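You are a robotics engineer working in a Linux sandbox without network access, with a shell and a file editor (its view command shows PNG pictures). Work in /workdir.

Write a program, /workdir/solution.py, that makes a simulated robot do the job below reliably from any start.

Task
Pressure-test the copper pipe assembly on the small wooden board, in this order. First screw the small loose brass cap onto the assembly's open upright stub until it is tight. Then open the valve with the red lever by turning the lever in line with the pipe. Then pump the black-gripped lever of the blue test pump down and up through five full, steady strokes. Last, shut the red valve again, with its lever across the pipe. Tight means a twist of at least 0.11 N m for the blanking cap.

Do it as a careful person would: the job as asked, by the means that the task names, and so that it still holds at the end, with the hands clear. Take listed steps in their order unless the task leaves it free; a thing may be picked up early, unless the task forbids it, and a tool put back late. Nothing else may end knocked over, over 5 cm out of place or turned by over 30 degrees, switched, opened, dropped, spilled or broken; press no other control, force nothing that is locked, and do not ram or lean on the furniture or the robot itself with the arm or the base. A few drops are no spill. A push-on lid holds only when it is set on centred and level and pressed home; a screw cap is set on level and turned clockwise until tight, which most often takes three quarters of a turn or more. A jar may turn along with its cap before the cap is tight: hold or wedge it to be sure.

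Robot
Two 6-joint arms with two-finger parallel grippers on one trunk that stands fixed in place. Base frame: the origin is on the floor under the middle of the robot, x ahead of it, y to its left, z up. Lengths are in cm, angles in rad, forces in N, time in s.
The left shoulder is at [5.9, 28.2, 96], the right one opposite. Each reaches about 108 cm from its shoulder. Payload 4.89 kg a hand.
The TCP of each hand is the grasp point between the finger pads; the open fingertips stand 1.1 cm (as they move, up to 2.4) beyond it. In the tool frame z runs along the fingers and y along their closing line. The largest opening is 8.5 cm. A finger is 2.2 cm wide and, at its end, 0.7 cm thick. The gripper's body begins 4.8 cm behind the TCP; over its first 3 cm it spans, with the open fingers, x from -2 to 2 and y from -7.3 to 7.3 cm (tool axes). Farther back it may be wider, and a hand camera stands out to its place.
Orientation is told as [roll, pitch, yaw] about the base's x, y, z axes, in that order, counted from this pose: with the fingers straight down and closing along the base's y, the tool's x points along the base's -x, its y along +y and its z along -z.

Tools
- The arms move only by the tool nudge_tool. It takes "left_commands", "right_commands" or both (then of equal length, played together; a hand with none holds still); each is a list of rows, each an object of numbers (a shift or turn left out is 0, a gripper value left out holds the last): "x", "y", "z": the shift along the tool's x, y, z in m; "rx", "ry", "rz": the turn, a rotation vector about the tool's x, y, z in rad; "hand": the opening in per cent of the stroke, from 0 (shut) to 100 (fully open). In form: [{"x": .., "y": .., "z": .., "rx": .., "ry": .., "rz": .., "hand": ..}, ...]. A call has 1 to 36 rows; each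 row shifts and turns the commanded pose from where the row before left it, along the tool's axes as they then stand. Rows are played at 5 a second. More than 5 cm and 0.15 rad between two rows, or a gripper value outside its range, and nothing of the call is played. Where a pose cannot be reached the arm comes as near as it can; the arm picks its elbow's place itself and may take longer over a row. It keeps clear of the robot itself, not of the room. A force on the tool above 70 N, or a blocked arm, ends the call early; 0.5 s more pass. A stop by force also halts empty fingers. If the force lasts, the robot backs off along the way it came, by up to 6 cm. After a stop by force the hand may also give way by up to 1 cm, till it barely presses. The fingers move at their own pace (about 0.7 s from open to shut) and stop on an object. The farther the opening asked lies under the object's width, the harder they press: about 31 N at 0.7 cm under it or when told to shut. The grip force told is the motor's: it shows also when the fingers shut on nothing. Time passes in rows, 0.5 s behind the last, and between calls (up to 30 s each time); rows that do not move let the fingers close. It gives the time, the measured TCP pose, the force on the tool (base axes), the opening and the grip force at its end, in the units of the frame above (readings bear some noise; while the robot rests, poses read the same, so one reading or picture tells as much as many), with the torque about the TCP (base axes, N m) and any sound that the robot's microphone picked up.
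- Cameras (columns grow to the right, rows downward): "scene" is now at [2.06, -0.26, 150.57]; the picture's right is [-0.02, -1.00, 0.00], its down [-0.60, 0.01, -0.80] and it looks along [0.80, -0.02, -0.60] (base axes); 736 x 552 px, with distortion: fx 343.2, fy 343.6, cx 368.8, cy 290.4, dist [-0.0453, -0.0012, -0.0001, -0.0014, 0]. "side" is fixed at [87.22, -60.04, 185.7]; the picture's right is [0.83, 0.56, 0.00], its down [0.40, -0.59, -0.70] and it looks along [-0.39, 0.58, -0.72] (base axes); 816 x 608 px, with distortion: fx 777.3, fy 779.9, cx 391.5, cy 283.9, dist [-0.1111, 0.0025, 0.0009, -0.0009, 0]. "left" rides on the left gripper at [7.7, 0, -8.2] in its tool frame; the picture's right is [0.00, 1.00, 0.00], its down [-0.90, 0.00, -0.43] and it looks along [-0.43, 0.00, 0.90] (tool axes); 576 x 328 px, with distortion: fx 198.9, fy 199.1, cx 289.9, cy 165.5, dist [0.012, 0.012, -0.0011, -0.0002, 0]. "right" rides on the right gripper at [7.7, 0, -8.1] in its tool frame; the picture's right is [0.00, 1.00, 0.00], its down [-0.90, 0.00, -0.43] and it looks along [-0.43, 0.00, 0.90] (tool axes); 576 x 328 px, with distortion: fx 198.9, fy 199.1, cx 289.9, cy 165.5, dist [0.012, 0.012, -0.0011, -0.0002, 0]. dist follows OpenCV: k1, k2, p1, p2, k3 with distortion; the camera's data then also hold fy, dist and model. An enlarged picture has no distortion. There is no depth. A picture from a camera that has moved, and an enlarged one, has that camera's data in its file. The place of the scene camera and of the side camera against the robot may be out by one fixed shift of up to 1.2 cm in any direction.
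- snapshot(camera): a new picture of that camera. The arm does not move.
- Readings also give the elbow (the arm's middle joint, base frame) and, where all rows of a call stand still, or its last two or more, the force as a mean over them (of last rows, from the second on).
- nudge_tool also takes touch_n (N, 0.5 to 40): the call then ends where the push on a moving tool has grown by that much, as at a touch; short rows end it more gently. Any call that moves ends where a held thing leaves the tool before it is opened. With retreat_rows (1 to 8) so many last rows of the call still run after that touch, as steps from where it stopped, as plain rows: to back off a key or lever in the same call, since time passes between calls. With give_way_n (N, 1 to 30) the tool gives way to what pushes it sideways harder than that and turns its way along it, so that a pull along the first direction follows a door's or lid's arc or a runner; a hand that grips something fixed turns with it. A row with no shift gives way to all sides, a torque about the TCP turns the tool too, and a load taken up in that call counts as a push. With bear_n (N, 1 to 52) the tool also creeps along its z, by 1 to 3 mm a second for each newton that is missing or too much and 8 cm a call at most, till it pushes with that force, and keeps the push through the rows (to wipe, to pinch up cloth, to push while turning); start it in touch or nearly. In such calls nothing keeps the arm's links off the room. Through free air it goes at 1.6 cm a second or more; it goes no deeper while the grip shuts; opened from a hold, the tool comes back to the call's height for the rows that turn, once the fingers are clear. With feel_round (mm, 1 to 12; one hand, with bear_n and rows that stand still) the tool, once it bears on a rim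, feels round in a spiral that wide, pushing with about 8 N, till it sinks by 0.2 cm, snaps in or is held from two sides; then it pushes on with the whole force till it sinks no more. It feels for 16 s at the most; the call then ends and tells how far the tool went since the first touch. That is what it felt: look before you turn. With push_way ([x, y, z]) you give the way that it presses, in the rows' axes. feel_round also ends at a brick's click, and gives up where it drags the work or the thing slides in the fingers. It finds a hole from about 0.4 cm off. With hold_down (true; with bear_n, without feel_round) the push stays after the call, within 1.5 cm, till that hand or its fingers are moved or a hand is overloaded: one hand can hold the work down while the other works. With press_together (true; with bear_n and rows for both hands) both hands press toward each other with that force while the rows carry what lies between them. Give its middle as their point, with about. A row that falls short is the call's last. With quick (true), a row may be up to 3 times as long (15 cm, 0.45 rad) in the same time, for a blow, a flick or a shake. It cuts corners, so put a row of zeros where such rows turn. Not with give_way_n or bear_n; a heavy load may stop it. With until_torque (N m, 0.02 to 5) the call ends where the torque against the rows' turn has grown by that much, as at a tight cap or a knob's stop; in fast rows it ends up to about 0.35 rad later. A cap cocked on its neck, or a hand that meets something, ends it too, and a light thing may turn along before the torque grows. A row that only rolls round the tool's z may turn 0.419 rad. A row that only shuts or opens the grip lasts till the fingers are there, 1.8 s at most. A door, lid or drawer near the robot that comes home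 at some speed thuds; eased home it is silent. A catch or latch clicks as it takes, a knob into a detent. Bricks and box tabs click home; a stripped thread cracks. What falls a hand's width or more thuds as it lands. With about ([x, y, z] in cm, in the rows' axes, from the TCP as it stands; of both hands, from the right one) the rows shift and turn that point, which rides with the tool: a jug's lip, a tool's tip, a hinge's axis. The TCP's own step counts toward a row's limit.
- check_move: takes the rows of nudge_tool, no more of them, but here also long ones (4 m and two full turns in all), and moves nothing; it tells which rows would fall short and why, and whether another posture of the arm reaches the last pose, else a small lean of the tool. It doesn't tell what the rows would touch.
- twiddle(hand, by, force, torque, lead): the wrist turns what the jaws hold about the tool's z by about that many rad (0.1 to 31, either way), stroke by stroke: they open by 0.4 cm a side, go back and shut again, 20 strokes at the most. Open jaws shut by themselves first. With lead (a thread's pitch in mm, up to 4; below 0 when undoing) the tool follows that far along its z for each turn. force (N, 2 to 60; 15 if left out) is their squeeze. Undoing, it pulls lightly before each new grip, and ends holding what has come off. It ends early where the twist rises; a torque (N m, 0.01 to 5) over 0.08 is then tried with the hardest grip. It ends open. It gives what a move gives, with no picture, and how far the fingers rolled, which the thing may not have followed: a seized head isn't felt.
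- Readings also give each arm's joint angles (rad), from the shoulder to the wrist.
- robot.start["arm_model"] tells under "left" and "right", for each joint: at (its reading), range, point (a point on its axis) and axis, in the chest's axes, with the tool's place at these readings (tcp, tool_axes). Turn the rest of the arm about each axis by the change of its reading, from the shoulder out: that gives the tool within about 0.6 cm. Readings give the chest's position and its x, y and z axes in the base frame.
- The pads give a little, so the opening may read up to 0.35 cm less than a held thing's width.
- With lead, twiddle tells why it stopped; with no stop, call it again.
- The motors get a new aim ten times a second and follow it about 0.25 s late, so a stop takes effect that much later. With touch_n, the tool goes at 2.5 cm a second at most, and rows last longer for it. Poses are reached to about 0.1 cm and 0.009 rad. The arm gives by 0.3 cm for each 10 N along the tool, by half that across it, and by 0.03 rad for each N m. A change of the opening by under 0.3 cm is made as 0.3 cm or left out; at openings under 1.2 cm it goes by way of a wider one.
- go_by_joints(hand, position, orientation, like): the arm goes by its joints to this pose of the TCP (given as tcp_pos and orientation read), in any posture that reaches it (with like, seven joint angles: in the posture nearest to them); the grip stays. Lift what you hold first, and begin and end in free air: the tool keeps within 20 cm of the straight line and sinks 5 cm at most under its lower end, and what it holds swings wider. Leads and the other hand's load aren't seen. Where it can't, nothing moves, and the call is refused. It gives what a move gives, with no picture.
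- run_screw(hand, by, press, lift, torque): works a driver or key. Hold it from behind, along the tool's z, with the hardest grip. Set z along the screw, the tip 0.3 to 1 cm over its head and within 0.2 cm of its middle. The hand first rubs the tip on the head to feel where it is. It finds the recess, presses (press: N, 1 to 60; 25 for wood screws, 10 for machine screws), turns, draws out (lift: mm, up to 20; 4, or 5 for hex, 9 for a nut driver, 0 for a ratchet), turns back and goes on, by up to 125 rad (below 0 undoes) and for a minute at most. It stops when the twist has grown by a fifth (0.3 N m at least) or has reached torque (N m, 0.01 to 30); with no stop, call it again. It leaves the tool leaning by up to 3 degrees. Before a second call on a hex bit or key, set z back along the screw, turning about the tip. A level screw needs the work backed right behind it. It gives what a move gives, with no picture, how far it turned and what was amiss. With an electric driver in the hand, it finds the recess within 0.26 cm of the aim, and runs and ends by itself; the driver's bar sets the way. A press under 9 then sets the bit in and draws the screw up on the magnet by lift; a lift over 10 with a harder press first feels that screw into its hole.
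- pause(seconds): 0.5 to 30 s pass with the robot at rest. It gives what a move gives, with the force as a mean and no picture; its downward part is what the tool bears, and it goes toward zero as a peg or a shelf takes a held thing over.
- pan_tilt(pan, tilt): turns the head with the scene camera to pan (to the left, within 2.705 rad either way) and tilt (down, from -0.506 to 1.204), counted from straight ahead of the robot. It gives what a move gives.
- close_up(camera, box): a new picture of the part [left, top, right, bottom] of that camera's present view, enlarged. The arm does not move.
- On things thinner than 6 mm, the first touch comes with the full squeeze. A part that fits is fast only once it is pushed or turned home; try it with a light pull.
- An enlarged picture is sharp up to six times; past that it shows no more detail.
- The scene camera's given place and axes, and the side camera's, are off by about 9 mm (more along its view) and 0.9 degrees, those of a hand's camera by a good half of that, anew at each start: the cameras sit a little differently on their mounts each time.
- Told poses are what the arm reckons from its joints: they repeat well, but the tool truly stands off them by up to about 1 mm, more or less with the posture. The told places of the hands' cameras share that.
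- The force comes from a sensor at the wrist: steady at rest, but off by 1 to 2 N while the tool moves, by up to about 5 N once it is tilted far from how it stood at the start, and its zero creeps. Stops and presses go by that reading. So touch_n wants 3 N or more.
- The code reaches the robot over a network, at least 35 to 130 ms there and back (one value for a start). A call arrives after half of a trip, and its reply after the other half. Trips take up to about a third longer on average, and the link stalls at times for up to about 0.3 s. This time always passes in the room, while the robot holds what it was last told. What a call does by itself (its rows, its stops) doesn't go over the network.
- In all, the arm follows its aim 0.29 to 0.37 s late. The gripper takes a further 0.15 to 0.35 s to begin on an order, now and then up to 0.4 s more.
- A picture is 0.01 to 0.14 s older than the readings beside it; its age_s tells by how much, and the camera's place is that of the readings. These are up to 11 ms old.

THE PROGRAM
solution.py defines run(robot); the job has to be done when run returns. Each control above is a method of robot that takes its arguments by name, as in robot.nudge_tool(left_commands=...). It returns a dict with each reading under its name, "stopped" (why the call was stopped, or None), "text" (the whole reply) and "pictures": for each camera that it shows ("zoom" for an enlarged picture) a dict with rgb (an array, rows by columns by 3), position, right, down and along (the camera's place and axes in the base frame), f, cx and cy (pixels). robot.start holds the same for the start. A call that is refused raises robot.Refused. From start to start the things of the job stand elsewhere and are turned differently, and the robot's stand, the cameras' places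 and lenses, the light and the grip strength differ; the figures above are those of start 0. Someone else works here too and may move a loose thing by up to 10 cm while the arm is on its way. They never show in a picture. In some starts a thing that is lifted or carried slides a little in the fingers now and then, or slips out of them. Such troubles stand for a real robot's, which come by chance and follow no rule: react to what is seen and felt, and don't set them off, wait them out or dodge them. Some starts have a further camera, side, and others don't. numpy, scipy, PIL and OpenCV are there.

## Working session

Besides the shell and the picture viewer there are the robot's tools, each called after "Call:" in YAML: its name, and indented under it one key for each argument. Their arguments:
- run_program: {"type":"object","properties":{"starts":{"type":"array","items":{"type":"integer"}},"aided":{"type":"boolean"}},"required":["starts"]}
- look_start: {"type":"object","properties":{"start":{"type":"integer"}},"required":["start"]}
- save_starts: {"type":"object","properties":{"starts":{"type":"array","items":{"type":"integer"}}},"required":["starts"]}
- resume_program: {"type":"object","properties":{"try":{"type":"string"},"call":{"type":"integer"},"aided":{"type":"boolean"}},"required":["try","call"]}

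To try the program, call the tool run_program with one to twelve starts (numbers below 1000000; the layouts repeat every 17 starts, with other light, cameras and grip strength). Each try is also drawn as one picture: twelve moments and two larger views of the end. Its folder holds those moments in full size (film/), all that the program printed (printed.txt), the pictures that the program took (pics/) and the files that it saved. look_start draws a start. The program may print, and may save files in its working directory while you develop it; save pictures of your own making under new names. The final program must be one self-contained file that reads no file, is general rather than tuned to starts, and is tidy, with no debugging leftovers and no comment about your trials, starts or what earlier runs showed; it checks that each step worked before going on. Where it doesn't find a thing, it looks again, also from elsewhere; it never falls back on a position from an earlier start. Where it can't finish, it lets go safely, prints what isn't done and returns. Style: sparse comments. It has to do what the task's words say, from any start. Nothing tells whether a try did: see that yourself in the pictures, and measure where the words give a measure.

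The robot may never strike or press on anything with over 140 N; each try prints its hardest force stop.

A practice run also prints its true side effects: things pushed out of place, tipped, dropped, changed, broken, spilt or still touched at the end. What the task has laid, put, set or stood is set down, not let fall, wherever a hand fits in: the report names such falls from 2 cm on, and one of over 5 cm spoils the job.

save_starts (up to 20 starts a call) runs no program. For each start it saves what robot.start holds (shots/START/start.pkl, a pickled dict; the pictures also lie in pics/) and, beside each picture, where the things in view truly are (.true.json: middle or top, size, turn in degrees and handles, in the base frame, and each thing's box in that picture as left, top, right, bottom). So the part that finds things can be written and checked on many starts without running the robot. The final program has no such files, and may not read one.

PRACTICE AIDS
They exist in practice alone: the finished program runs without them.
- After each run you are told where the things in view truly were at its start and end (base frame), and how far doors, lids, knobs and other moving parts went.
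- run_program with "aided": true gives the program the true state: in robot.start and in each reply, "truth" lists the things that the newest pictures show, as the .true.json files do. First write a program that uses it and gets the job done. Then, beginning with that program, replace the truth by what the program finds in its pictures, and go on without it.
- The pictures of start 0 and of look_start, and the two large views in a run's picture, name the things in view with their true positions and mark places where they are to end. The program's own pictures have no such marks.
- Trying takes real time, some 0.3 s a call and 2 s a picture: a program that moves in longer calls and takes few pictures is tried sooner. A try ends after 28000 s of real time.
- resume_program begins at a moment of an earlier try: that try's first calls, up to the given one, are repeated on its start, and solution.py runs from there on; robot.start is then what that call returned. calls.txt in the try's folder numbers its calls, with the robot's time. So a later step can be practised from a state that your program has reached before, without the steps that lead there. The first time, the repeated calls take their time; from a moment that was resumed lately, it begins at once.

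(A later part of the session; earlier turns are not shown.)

```bash
cd /workdir/dev; cat p1_core.py p2_things.py
```

```text
"""Pressure-test the pipe assembly: cap the stub, open the red valve, pump five strokes, shut the valve.

Lengths are in cm and angles in rad. Things are found by colour and then measured by fitting the outlines of
simple solids to the pictures; the same fit corrects the mounts of the hand cameras.
"""
import contextlib
import itertools

import cv2
import numpy as np
from scipy.spatial.transform import Rotation

deg = np.radians
UP = np.array([0.0, 0.0, 1.0])


# ---------------------------------------------------------------- geometry

def turn(x=0.0, y=0.0, z=0.0):
    return cv2.Rodrigues(np.array([x, y, z], float))[0]


def unit(v):
    return np.asarray(v, float) / np.linalg.norm(v)


def wrap(angle, period=2 * np.pi):
    return (angle + period / 2) % period - period / 2


def heading(v):
    return np.arctan2(v[1], v[0])


def level(angle):
    return np.array([np.cos(angle), np.sin(angle), 0.0])


def box(low, high):
    return np.array(list(itertools.product(*zip(low, high))), float)


def rounded_box(low, high, radius):
    ball = np.array([unit(d) for d in itertools.product((-1, 0, 1), repeat=3) if any(d)])
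    core = box(np.add(low, radius), np.subtract(high, radius))
    return (core[:, None] + radius * ball).reshape(-1, 3)


def ring(radius, z, count=32, centre=(0.0, 0.0)):
    a = np.arange(count) * 2 * np.pi / count
    return np.column_stack([centre[0] + radius * np.cos(a), centre[1] + radius * np.sin(a), np.full(count, z)])


# ---------------------------------------------------------------- pictures

def red(rgb):
    return rgb[..., 0] - 2 * rgb[..., 1] + rgb[..., 2]


def blue(rgb):
    return rgb[..., 2] - rgb[..., 0]


def brass(rgb):
    r, g, b = np.moveaxis(np.log(rgb + 4), -1, 0)
    return 100 * (g - b - 0.7 * (r - g))


def dark(rgb):
    return -60 * np.log(rgb.max(-1) + 15)


class View:
    """A picture and its camera. mount is the camera's correction: a shift and a turn in its own axes."""

    def __init__(self, picture, mount):
        self.rgb = cv2.GaussianBlur(picture["rgb"].astype(np.float32), (0, 0), 0.8)
        self.told_origin = np.array(picture["position"], float)
        axes = np.column_stack([picture["right"], picture["down"], picture["along"]])
        self.told_axes = Rotation.from_matrix(axes).as_matrix()
        self.focal = np.array([picture["f"], picture.get("fy", picture["f"])])
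        self.centre = np.array([picture["cx"], picture["cy"]])
        self.dist = np.array(picture.get("dist", np.zeros(5)), float)
        self.size = np.array(self.rgb.shape[1::-1])
        self.mount = mount

    def frame(self, mount=None):
        mount = self.mount if mount is None else mount
        return self.told_origin + self.told_axes @ mount[:3], self.told_axes @ turn(*mount[3:])

    def project(self, points, mount=None):
        origin, axes = self.frame(mount)
        local = (points - origin) @ axes
        depth = np.maximum(local[..., 2], 1.0)
        x, y = local[..., 0] / depth, local[..., 1] / depth
        k1, k2, p1, p2, k3 = self.dist
        r2 = np.minimum(x * x + y * y, 4.0)
        gain = 1 + r2 * (k1 + r2 * (k2 + r2 * k3))
        u = x * gain + 2 * p1 * x * y + p2 * (r2 + 2 * x * x)
        v = y * gain + p1 * (r2 + 2 * y * y) + 2 * p2 * x * y
        return np.stack([u, v], -1) * self.focal + self.centre

    def ray(self, pixel):
        ideal = (np.asarray(pixel, float) - self.centre) / self.focal
        x, y = cv2.undistortPoints(ideal.reshape(1, 1, 2), np.eye(3), self.dist)[0, 0]
        return unit(self.frame()[1] @ [x, y, 1.0])

    def at_height(self, pixel, z):
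        origin, ray = self.frame()[0], self.ray(pixel)
        return origin + ray * (z - origin[2]) / ray[2]

    def scale(self, point):
        """Pixels to the cm at a point."""
        origin, axes = self.frame()
        return self.focal[0] / max((point - origin) @ axes[:, 2], 1.0)

    def holds(self, pixels, margin=0):
        return np.all((pixels >= margin) & (pixels <= self.size - 1 - margin), -1)

    def sample(self, pixels, image=None):
        flat = np.asarray(pixels, np.float32).reshape(len(pixels), -1, 2)
        image = self.rgb if image is None else image
        values = cv2.remap(image, flat, None, cv2.INTER_LINEAR, borderMode=cv2.BORDER_REPLICATE)
        return values.reshape(np.shape(pixels)[:-1] + image.shape[2:])


# ---------------------------------------------------------------- outline fitting
# A model maps its parameters to convex parts: (corners, cue). A cue is high inside the part; None means any edge.

def outline(view, corners, spacing):
    """Points along a convex part's outline: the two corners and the share between them, and the outward normal."""
    pixels = view.project(corners)
    first = cv2.convexHull(pixels.astype(np.float32), returnPoints=False)[:, 0]
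    second = np.roll(first, -1)
    side = pixels[second] - pixels[first]
    length = np.linalg.norm(side, axis=1) + 1e-9
    ends = np.cumsum(length)
    marks = (np.arange(count := int(np.clip(ends[-1] / spacing, 12, 90))) + 0.5) * ends[-1] / count
    k = np.searchsorted(ends, marks)
    share = 1 - (ends[k] - marks) / length[k]
    normal = side[k, ::-1] * [1, -1] / length[k, None]
    return first[k], second[k], share[:, None], normal


def find_edges(view, parts, reach):
    """For points on the parts' outlines, the best edge within reach (cm) across the outline."""
    found, base = [], 0
    for corners, cue in parts:
        scale = view.scale(corners.mean(0))
        first, second, share, normal = outline(view, corners, max(3.0, 0.15 * scale))
        pixels = view.project(corners[first] * (1 - share) + corners[second] * share)
        span = int(np.clip(reach * scale, 2, 60))
        steps = np.arange(-span - 2, span + 3)
        along = normal[:, None, None, ::-1] * [1, -1] * np.array([-1.5, 0, 1.5])[:, None]
        profile = view.sample(pixels[:, None, None] + normal[:, None, None] * steps[:, None, None] + along).mean(2)
        if cue is None:
            slope = np.linalg.norm(profile[:, 2:] - profile[:, :-2], axis=2)
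        else:
            slope = np.maximum(cue(profile[:, :-2]) - cue(profile[:, 2:]), 0)
        before, middle, after = slope[:, :-2], slope[:, 1:-1], slope[:, 2:]
        peaks = np.where((middle >= before) & (middle >= after), middle, 0)
        best = np.argmax(np.sqrt(peaks) * np.exp(-0.7 * (steps[2:-2] / span) ** 2), 1)
        rows = np.arange(len(best))
        a, b, c = before[rows, best], peaks[rows, best], after[rows, best]
        offset = steps[2:-2][best] + np.clip(0.5 * (a - c) / np.minimum(a - 2 * b + c, -1e-6), -0.5, 0.5)
        weight = np.clip((b - 3) / 6, 0, 1) * view.holds(pixels, 3)
        found.append((first + base, second + base, share, normal / scale, pixels + normal * offset[:, None],
                      weight, np.full(len(best), 1 / scale), np.full(len(best), len(found))))
        base += len(corners)
    return [np.concatenate(column) for column in zip(*found)]


def fit(model, guess, spread, views, reaches, calibrate=False):
    """Fit a model's outlines to the views. Returns its parameters and, by view and part, the share that matches.

    spread is how far each parameter may plausibly lie from the guess. With calibrate, the mount that the views
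    share is corrected too.
    """
    count = len(guess)
    prior = np.concatenate([guess, np.zeros(6 * calibrate)])
    spread = np.concatenate([spread, [0.6, 0.6, 0.6, 0.012, 0.012, 0.012] * calibrate])
    x = np.concatenate([guess, views[0].mount if calibrate else []])

    def misses(x, edges):
        corners = np.vstack([part[0] for part in model(x[:count])])
        mount = x[count:] if calibrate else None
        return [np.sum((view.project(corners[i] * (1 - s) + corners[j] * s, mount) - target) * normal, 1)
                for view, (i, j, s, normal, target, *_) in zip(views, edges)]

    for reach in reaches:
        edges = [find_edges(view, model(x[:count]), reach) for view in views]
        weight, pixel = (np.concatenate([e[k] for e in edges]) for k in (5, 6))
        width = np.maximum(reach / 3, pixel)
        miss = np.concatenate(misses(x, edges))
        slopes = np.column_stack([(np.concatenate(misses(x + 1e-3 * d, edges)) - miss) / 1e-3 for d in np.diag(spread)])
        step = np.zeros(len(x))
        for _ in range(5):
            trust = 0.2 * weight / (width ** 2 + (miss + slopes @ step) ** 2)
            normal = slopes.T @ (slopes * trust[:, None]) + np.eye(len(x))
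            step = -np.linalg.solve(normal, slopes.T @ (trust * miss) + (x - prior) / spread)
        x = x + step * spread
        if calibrate:
            views[0].mount[:] = x[count:]
    match = [np.bincount(e[7], (np.abs(miss) < np.maximum(0.06, 1.2 * e[6])) * e[5]) / np.bincount(e[7])
             for e, miss in zip(edges, misses(x, edges))]
    return x[:count], np.array(match)
from p1_core import *  # DEV


# ---------------------------------------------------------------- the things
# Assembly: origin on the bench under the red lever's pivot, y toward the stub. Pose: x, y, z, yaw, lever angle.
# Pump: origin on the bench under the lever's pivot, the lever toward -x. Pose: x, y, z, yaw.
# Cap: origin in its middle, z toward its closed end, x toward a corner.

LEVER = rounded_box((-7.68, -0.78, 7.8), (-0.25, 0.78, 8.55), 0.25)
BLUE_LEVER = LEVER @ turn(z=np.pi / 2).T + [-5, 11, 0]
BOARD = box((-6, -8, 0), (6, 25, 1.8))
STUB = np.array([0.0, 21.0, 11.0])
SHUT, OPEN = 0.0, np.pi / 2

TANK = box((-24.6, -8.8, 0), (9.2, 8.8, 11.05))
PUMP_PIVOT = np.array([0.0, 0.0, 23.6])
PUMP_REST, PUMP_TRAVEL = deg(22), deg(30)
GRIP = np.vstack([ring(1.35, -25), ring(1.35, -38)])[:, ::-1] @ turn(y=PUMP_REST).T + PUMP_PIVOT

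CAP = np.vstack([ring(1.6, -1.2, 6), ring(1.6, 0.8, 6), ring(1.2, 1.2, 6)])
CAP_FACES = [[5, 4, 3, 2, 1, 0], [12, 13, 14, 15, 16, 17]] + [
    [k + i, k + (i + 1) % 6, k + (i + 1) % 6 + 6, k + i + 6] for k in (0, 6) for i in range(6)]


def placed(points, pose):
    return points @ turn(z=pose[3]).T + pose[:3]


def assembly_model(pose):
    rim = ring(1.18, 0) + STUB
    parts = [(LEVER @ turn(z=pose[4]).T, red), (BLUE_LEVER, blue), (BOARD, None),
             (rim, None), (np.vstack([rim, rim - 2.5 * UP]), None)]
    return [(placed(corners, pose), cue) for corners, cue in parts]


def pump_model(pose):
    bar = box((-25, -0.9, -0.5), (0, 0.9, 0.5)) @ turn(y=PUMP_REST).T + PUMP_PIVOT
    plate = box((-16, -3.47, 12.1), (3.9, 3.47, 12.4))
    filler = np.vstack([ring(1.74, 12.1), ring(1.74, 13.5)]) + [-20, -5, 0]
    parts = [(GRIP, dark), (TANK, blue), (plate, dark), (filler, dark), (bar, None)]
    return [(placed(corners, pose), cue) for corners, cue in parts]


def blobs(mask, least):
    """The middles and areas of a mask's patches, the largest first."""
    _, _, stats, middles = cv2.connectedComponentsWithStats(mask.astype(np.uint8))
    areas = stats[:, cv2.CC_STAT_AREA]
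    return [(middles[k], areas[k]) for k in 1 + np.argsort(-areas[1:]) if areas[k] >= least]


def covers(view, corners):
    """The area in pixels that a convex part takes up."""
    return cv2.contourArea(cv2.convexHull(view.project(corners).astype(np.float32))) + 1e-6


def red_mask(view):
    return view.rgb[..., 0] > 2.3 * view.rgb[..., 1] + 10


def blue_mask(view):
    return view.rgb[..., 2] > 1.35 * view.rgb[..., 0] + 8


def find_assembly(view):
    """A red and a blue lever at the right distance from each other, on a board of the right size."""
    origin = view.frame()[0]
    offset = BLUE_LEVER.mean(0) - LEVER.mean(0)
    best, found = 0.35, None
    pairs = itertools.product(blobs(red_mask(view), 10)[:12], blobs(blue_mask(view), 10)[:20])
    for (red_pixel, red_area), (blue_pixel, blue_area) in pairs:
        rays = np.array([view.ray(red_pixel), view.ray(blue_pixel)])
        if rays[:, 2].max() > -0.15:
            continue
        to_red, to_blue = rays / -rays[:, 2:]
        drop = np.linalg.norm(offset) / np.linalg.norm(to_blue - to_red)
        yaw = wrap(heading(to_blue - to_red) - heading(offset))
        pose = np.array([*(origin + drop * to_red - turn(z=yaw) @ LEVER.mean(0)), yaw, SHUT])
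        shares = [area / covers(view, placed(part, pose)) for area, part in ((red_area, LEVER), (blue_area, BLUE_LEVER))]
        if not 10 < drop < 130 or min(shares) < 0.3 or max(shares) > 2:
            continue
        pose, match = fit(lambda p: assembly_model(p)[:3], pose, [8, 8, 8, 0.15, 0.05], [view],
                          [2.5, 2.5, 2, 2, 1.5, 1.5, 1, 1, 0.6])
        if match.min() > 0.2 and match.mean() > best:
            best, found = match.mean(), pose
    return found


def find_pump(view, bench):
    """A blue tank that stands on the bench, with a dark grip over one end."""
    mask = blue_mask(view)
    core = TANK.mean(0)
    best, found = 0.35, None
    for pixel, area in blobs(cv2.morphologyEx(mask.astype(np.uint8), cv2.MORPH_CLOSE, np.ones((5, 5))), 400)[:6]:
        if view.ray(pixel)[2] > -0.15:
            continue
        middle = view.at_height(pixel, bench + core[2])
        for yaw in np.arange(-9, 9) * deg(20):
            pose = np.array([*(middle - turn(z=yaw) @ core), yaw])
            if not 0.25 < area / covers(view, placed(TANK, pose)) < 1.5:
                continue
            pose, _ = fit(lambda p: pump_model(p)[1:2], pose, [6, 6, 2, 0.3], [view], [6, 4, 3, 2])
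            pose, match = fit(pump_model, pose, [3, 3, 2, 0.1], [view], [3, 2, 1.5, 1, 0.6])
            if match.mean() > best:
                best, found = match.mean(), pose
    return found


def brass_mask(view):
    """What is clearly yellower than the wood round it."""
    r, g, b = np.moveaxis(view.rgb, -1, 0)
    yellow, warm = brass(view.rgb), (r > 1.6 * b + 2) & (r < 1.8 * g + 3)
    mask = (yellow > (np.median(yellow[warm]) if warm.any() else 20) + 20) & (r > g)
    return cv2.morphologyEx(mask.astype(np.uint8), cv2.MORPH_CLOSE, np.ones((3, 3)))


def patchiness(view, corners):
    """How uneven the brightness is within the cap's faces. This tells its chamfered end from its open one."""
    pixels, brightness = view.project(corners).astype(np.float32), np.log(view.rgb.sum(-1) + 10)
    inset = np.ones((2 * int(0.07 * view.scale(corners[0])) + 3,) * 2)
    deviations = [[0.3]]
    for face in CAP_FACES:
        if cv2.contourArea(pixels[face], oriented=True) < 0:
            mask = cv2.fillConvexPoly(np.zeros(brightness.shape, np.uint8), pixels[face].round().astype(np.int32), 1)
            values = brightness[cv2.erode(mask, inset) > 0]
            deviations.append(np.abs(values - np.median(values)) if len(values) else [])
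    return np.minimum(np.concatenate(deviations), 0.3).mean()


def fit_cap(view, middle, axes, spread):
    """Fit the cap from a guess. Returns a score of at most 1, its middle and its axes."""
    from_above = axes[:, 2] @ (view.frame()[0] - middle) > 1.2
    subsets = (CAP, CAP[6:], CAP[12:]) if from_above else (CAP, CAP[:12], CAP[:6])

    def posed(corners, x):
        return corners @ (turn(*x[3:]) @ axes).T + x[:3]

    x = np.concatenate([middle, np.zeros(3)])
    x, _ = fit(lambda p: [(posed(CAP, p), brass)], x, spread, [view], [0.8, 0.6, 0.4, 0.3])
    x, match = fit(lambda p: [(posed(part, p), None) for part in subsets], x, spread, [view], [0.3, 0.2, 0.15, 0.1])
    return match.mean() - 5 * patchiness(view, posed(CAP, x)), x[:3], turn(*x[3:]) @ axes


def best_cap(view, guesses, spread):
    return max((fit_cap(view, middle, axes, spread) for middle, axes in guesses), key=lambda found: found[0])
```

```bash
cd /workdir/dev; cat p3_robot.py; cat devlog.py stage5.py stage4.py stage6.py summ.py
```

```text
from p2_things import *  # DEV


# ---------------------------------------------------------------- the robot

DOWN = np.diag([-1.0, 1.0, -1.0])
CAMERA_PLACE = np.array([7.7, 0.0, -8.15])
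CAMERA_SIGHT = unit([-0.22, 0.0, 0.975])


class Failure(Exception):
    pass


def need(condition, reason):
    if not condition:
        raise Failure(reason)


def attitude(yaw, lean=0.0, toward=0.0):
    """Tool axes: the fingers down and turned by yaw, then the wrist leant toward a heading."""
    return turn(*np.cross(UP, level(toward)) * lean) @ turn(z=yaw) @ DOWN


def leaning(axis):
    """The shortest turn from upright to an axis, as a rotation vector."""
    normal = np.cross(UP, axis)
    size = np.linalg.norm(normal)
    return normal * np.arctan2(size, axis[2]) / max(size, 1e-9)


def swung(position, axes, centre, spin):
    rotation = turn(*spin)
    return centre + rotation @ (position - centre), rotation @ axes


class Camera:
    def __init__(self, robot, name):
        self.robot, self.name, self.mount = robot, name, np.zeros(6)

    def photo(self):
        return View(self.robot.snapshot(camera=self.name)["pictures"][self.name], self.mount)

    def zoom(self, points, photo=None):
        """An enlarged picture that takes in the points."""
        photo = photo or self.photo()
        pixels = photo.project(points)
        size = photo.size * np.clip(1.15 * np.max(np.ptp(pixels, axis=0) / photo.size), 1 / 6, 1)
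        corner = np.clip((pixels.min(0) + pixels.max(0) - size) / 2, 0, photo.size - size)
        reply = self.robot.close_up(camera=self.name, box=[int(v) for v in (*corner, *(corner + size))])
        return View(reply["pictures"]["zoom"], self.mount)


class Arm:
    """An arm's readings and its aim: the pose it was last told, from which the next rows count."""

    def __init__(self, robot, side):
        self.robot, self.side = robot, side
        self.sign = 1 if side == "left" else -1
        self.shoulder = np.array([5.9, 28.2 * self.sign, 96.0])
        self.camera = Camera(robot, side)
        self.read(robot.start)
        self.aim, self.aim_axes, self.readings = self.position, self.axes, 2

    def read(self, reply):
        self.position, self.force, self.torque, angles, self.width = (
            np.array(reply[f"{self.side}_{name}"], float)
            for name in ("tcp_pos", "ft_force", "ft_torque", "orientation", "gripper_width"))
        self.axes = Rotation.from_euler("xyz", angles).as_matrix() @ DOWN
        log(reply["clock"], self.side, self.position, angles, "F", self.force, "T", self.torque, "w", self.width, (reply["stopped"] or "")[:70], reply.get("heard", ""), [k for k in reply if "reach" in k])  # DEV

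    def feel(self):
        self.read(self.robot.pause(seconds=0.5))

    def settle(self):
        """In free air the arm rests at its aim, give or take friction: average the readings into it."""
        self.feel()
        self.readings += 1
        twist = Rotation.from_matrix(self.axes @ self.aim_axes.T).as_rotvec()
        self.aim = self.aim + (self.position - self.aim) / self.readings
        self.aim_axes = turn(*twist / self.readings) @ self.aim_axes

    def lose_aim(self):
        """After a stop or a press, the aim is known only roughly."""
        self.feel()
        self.aim, self.aim_axes, self.readings = self.position, self.axes, 0

    def bearing(self, point):
        return heading(point - self.shoulder)

    def lean_and_yaw(self, position, axes):
        lean = leaning(-axes[:, 2])
        bearing = self.bearing(position)
        return np.array([*lean[:2], bearing + wrap(heading(turn(*-lean) @ -axes[:, 0]) - bearing)])

    def path(self, waypoints, step=4.0):
        """Straight legs from the aim through the waypoints; the wrist rolls the way that keeps it in its range."""
        poses, last = [], (self.aim, self.aim_axes)
        for position, axes in waypoints:
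            start, shift = self.lean_and_yaw(*last), position - last[0]
            change = self.lean_and_yaw(position, axes) - start
            count = int(np.ceil(max(np.linalg.norm(shift) / step, np.linalg.norm(change) / 0.13, 1)))
            for share in np.arange(1, count + 1) / count:
                x, y, yaw = start + share * change
                poses.append((last[0] + share * shift, turn(x, y) @ attitude(yaw)))
            last = position, axes
        return poses

    def rows(self, poses, **extra):
        rows = []
        for (start, start_axes), (end, end_axes) in zip([(self.aim, self.aim_axes)] + poses, poses):
            values = [*(end - start) @ start_axes / 100, *Rotation.from_matrix(start_axes.T @ end_axes).as_rotvec()]
            rows.append(dict(zip(("x", "y", "z", "rx", "ry", "rz"), map(float, values)), **extra))
        return rows

    def play(self, poses, hand=None, **options):
        """Go through the poses. False if the call was stopped or fell short."""
        for first in range(0, len(poses), 36):
            part = poses[first:first + 36]
            rows = self.rows(part) if hand is None else self.rows(part, hand=hand)
            reply = self.robot.nudge_tool(**{f"{self.side}_commands": rows}, **options)
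            self.read(reply)
            self.aim, self.aim_axes = part[-1]
            if reply["stopped"] or any("out of reach" in key for key in reply):
                self.lose_aim()
                return False
        if "bear_n" in options:
            self.lose_aim()
        return True

    def move(self, position, axes=None, step=4.0, **options):
        return self.play(self.path([(position, self.aim_axes if axes is None else axes)], step), **options)

    def travel(self, position, axes, hand=None):
        """Go to a pose in free air, rising first if it lies higher."""
        rise = max(position[2] - self.aim[2], 0)
        arrived = self.play(self.path([(self.aim + rise * UP, self.aim_axes), (position, axes)]), hand)
        if arrived:
            self.settle()
        return arrived

    def back_off(self, distance):
        return self.move(self.aim - distance * self.aim_axes[:, 2])

    def grip(self, opening):
        self.play([(self.aim, self.aim_axes)], hand=opening)

    def reaches(self, *waypoints):
        poses = self.path(waypoints, step=15.0)
        poses = poses[::-max(2, len(poses) // 30 + 1)][::-1]
        reply = self.robot.check_move(**{f"{self.side}_commands": self.rows(poses)})
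        return not any("fall short" in key for key in reply)

    def face(self, target, distance, yaw=0.0, lean=deg(10), swing=0.0):
        """Bring the camera to a distance from a target. Yaw and the lean's swing count from the arm's bearing."""
        bearing = self.bearing(target)
        axes = attitude(bearing + yaw, lean, bearing + np.pi + swing)
        return self.travel(target - axes @ (CAMERA_PLACE + distance * CAMERA_SIGHT), axes, hand=100)

    def park(self):
        position = self.shoulder + [38, 6 * self.sign, 40]
        self.play(self.path([(position, attitude(0.0))]))
def log(*a):
    with open('log.txt', 'a') as f, np.printoptions(precision=2, suppress=True, linewidth=250):
        print(*[round(float(x), 3) if isinstance(x, (float, np.floating)) else x for x in a], file=f)


def keep(name, view, extra, count=[0]):
    import pickle
    count[0] += 1
    rgb = view.rgb
    view.rgb = rgb.round().astype(np.uint8)
    pickle.dump((dict(view.__dict__), extra), open(f'{count[0]:02d}_{name}.pkl', 'wb'))
    view.rgb = rgb
def run(robot):
    job = Job(robot); arm = job.fitter
    rng = np.random.default_rng(int(robot.start['pictures']['scene']['rgb'].astype(int).sum()))
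    job.survey(); stub = placed(STUB, job.assembly)
    left = [4]
    def set_on_stub():
        if not left[0]: return Job.set_on_stub(job)
        left[0] -= 1
        off = np.array([-rng.choice([rng.uniform(0, 2), rng.uniform(0, 7)]), rng.normal(0, .3), 0])
        tool = attitude(arm.bearing(stub) + deg(125))
        start, above = job.carrying_height(arm.aim), job.carrying_height(stub + off)
        arm.play(arm.path([(start, arm.aim_axes), (above, tool)], step=2))
        log('STAGED drop', off, job.holding()); arm.grip(55); arm.feel()
        return False
    job.set_on_stub = set_on_stub
    for k in range(2):
        try:
            job.cap_the_stub(); print('capped'); break
        except Failure as e:
            print('FAILED', e, left)
            if 'screwed' not in str(e): break
    job.stand_clear()
def run(robot):
    job = Job(robot); arm = job.fitter
    job.survey()
    cap = job.find_cap(placed([-8, 8, 0], job.assembly))
    job.spot = np.array([*cap[0][:2], job.assembly[2]])
    for k in range(8):
        if cap[1][2, 2] < -.5: break
        if cap[1][2, 2] > .5:
            if job.take(cap, *job.tipping_grasp(*cap)): job.tip_over()
        else:
            g = job.tipping_grasp(cap[0], turn(z=np.pi) @ cap[1])
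            if g:
                if job.take(cap, *g): job.tip_over()
            else:
                h = heading(cap[1][:, 2])
                if job.take(cap, *job.roomiest([(0, *grasp(*cap, h + y, 0)) for y in deg([0, 90, -90])])):
                    spin = arm.bearing(job.spot) - h
                    job.put_down([(3 * abs(e), turn(z=spin + e) @ arm.aim_axes) for e in deg(np.arange(-180, 180, 20))])
        cap = job.find_cap(job.spot)
    log('STAGED', cap[0], cap[1][:, 2]); print('staged', cap[1][:, 2].round(2))
    try:
        job.cap_the_stub(); print('capped')
    except Failure as e:
        print('FAILED', e)
    job.stand_clear()
def run(robot):
    job = Job(robot); arm = job.fitter
    job.survey(); job.pumper.park()
    robot.pan_tilt(pan=0, tilt=0.1)
    for k, yaw in enumerate((0, 90, 180)):
        arm.travel(np.array([52, 2, 140.]), attitude(deg(yaw - 20 * (yaw == 180))), hand=55); arm.feel()
        for r in (5, 14):
            c = arm.position - (r - 4) * arm.axes[:, 2]
            keep('hand', job.head.zoom(c + box((-1, -r, -r), (1, r, r))), (arm.position, arm.axes))
import sys,re,glob,numpy as np
def vec(s): return np.array(s.split(),float)
for d in sys.argv[1:]:
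    print('==',d); A=None; last=None; out=[]
    for l in open(d+'/log.txt'):
        V=re.findall(r'\[([-\d. e+]+)\]',l)
        if l.startswith('assembly'): A=vec(V[0])[:3]
        elif l.startswith('see'):
            w=l.split(); p=vec(V[0])-A; a=vec(V[1]); k='U' if a[2]>.5 else 'I' if a[2]<-.5 else 'L%d'%np.degrees(np.arctan2(a[1],a[0]))
            if last is not None and np.linalg.norm(p-last[0])<.4 and k[0]==last[1][0] and float(w[2])>.5: out.append('ok'); last=None; continue
            out.append('%s%s(%.1f,%.1f,%.1f)%s'%('head:' if w[1]=='scene' else '',k,*p,'' if float(w[2])>.65 else ' s=%s'%w[2])); last=(p,k)
        elif l.startswith('STAGED'): out.append('\n DROP%s'%vec(V[0])[:2].round(1)); last=None
        elif 'left the tool' in l: out.append('SLIP%s'%(vec(V[0])-A).round())
        elif l.startswith('held'): out.append('held %s%s'%(l.split()[1],vec(V[0])))
        elif l.startswith('touch'): out.append(l.strip())
        elif l.startswith('twist'): out.append('T'+l.split()[1])
        elif l.startswith('seated'): out.append('seated '+l.split()[1])
        elif l.startswith('lever'): out.append('V%.1f'%float(l.split()[2]))
        elif 'crack' in l: out.append('CRACK')
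        elif 'stopped' in l and float(l.split('w ')[1].split()[0])>4: out.append('BUMP%s'%(vec(V[0])-A).round(1))
        elif 'reach' in l: out.append('REACH')
    print(' '.join(out))
```

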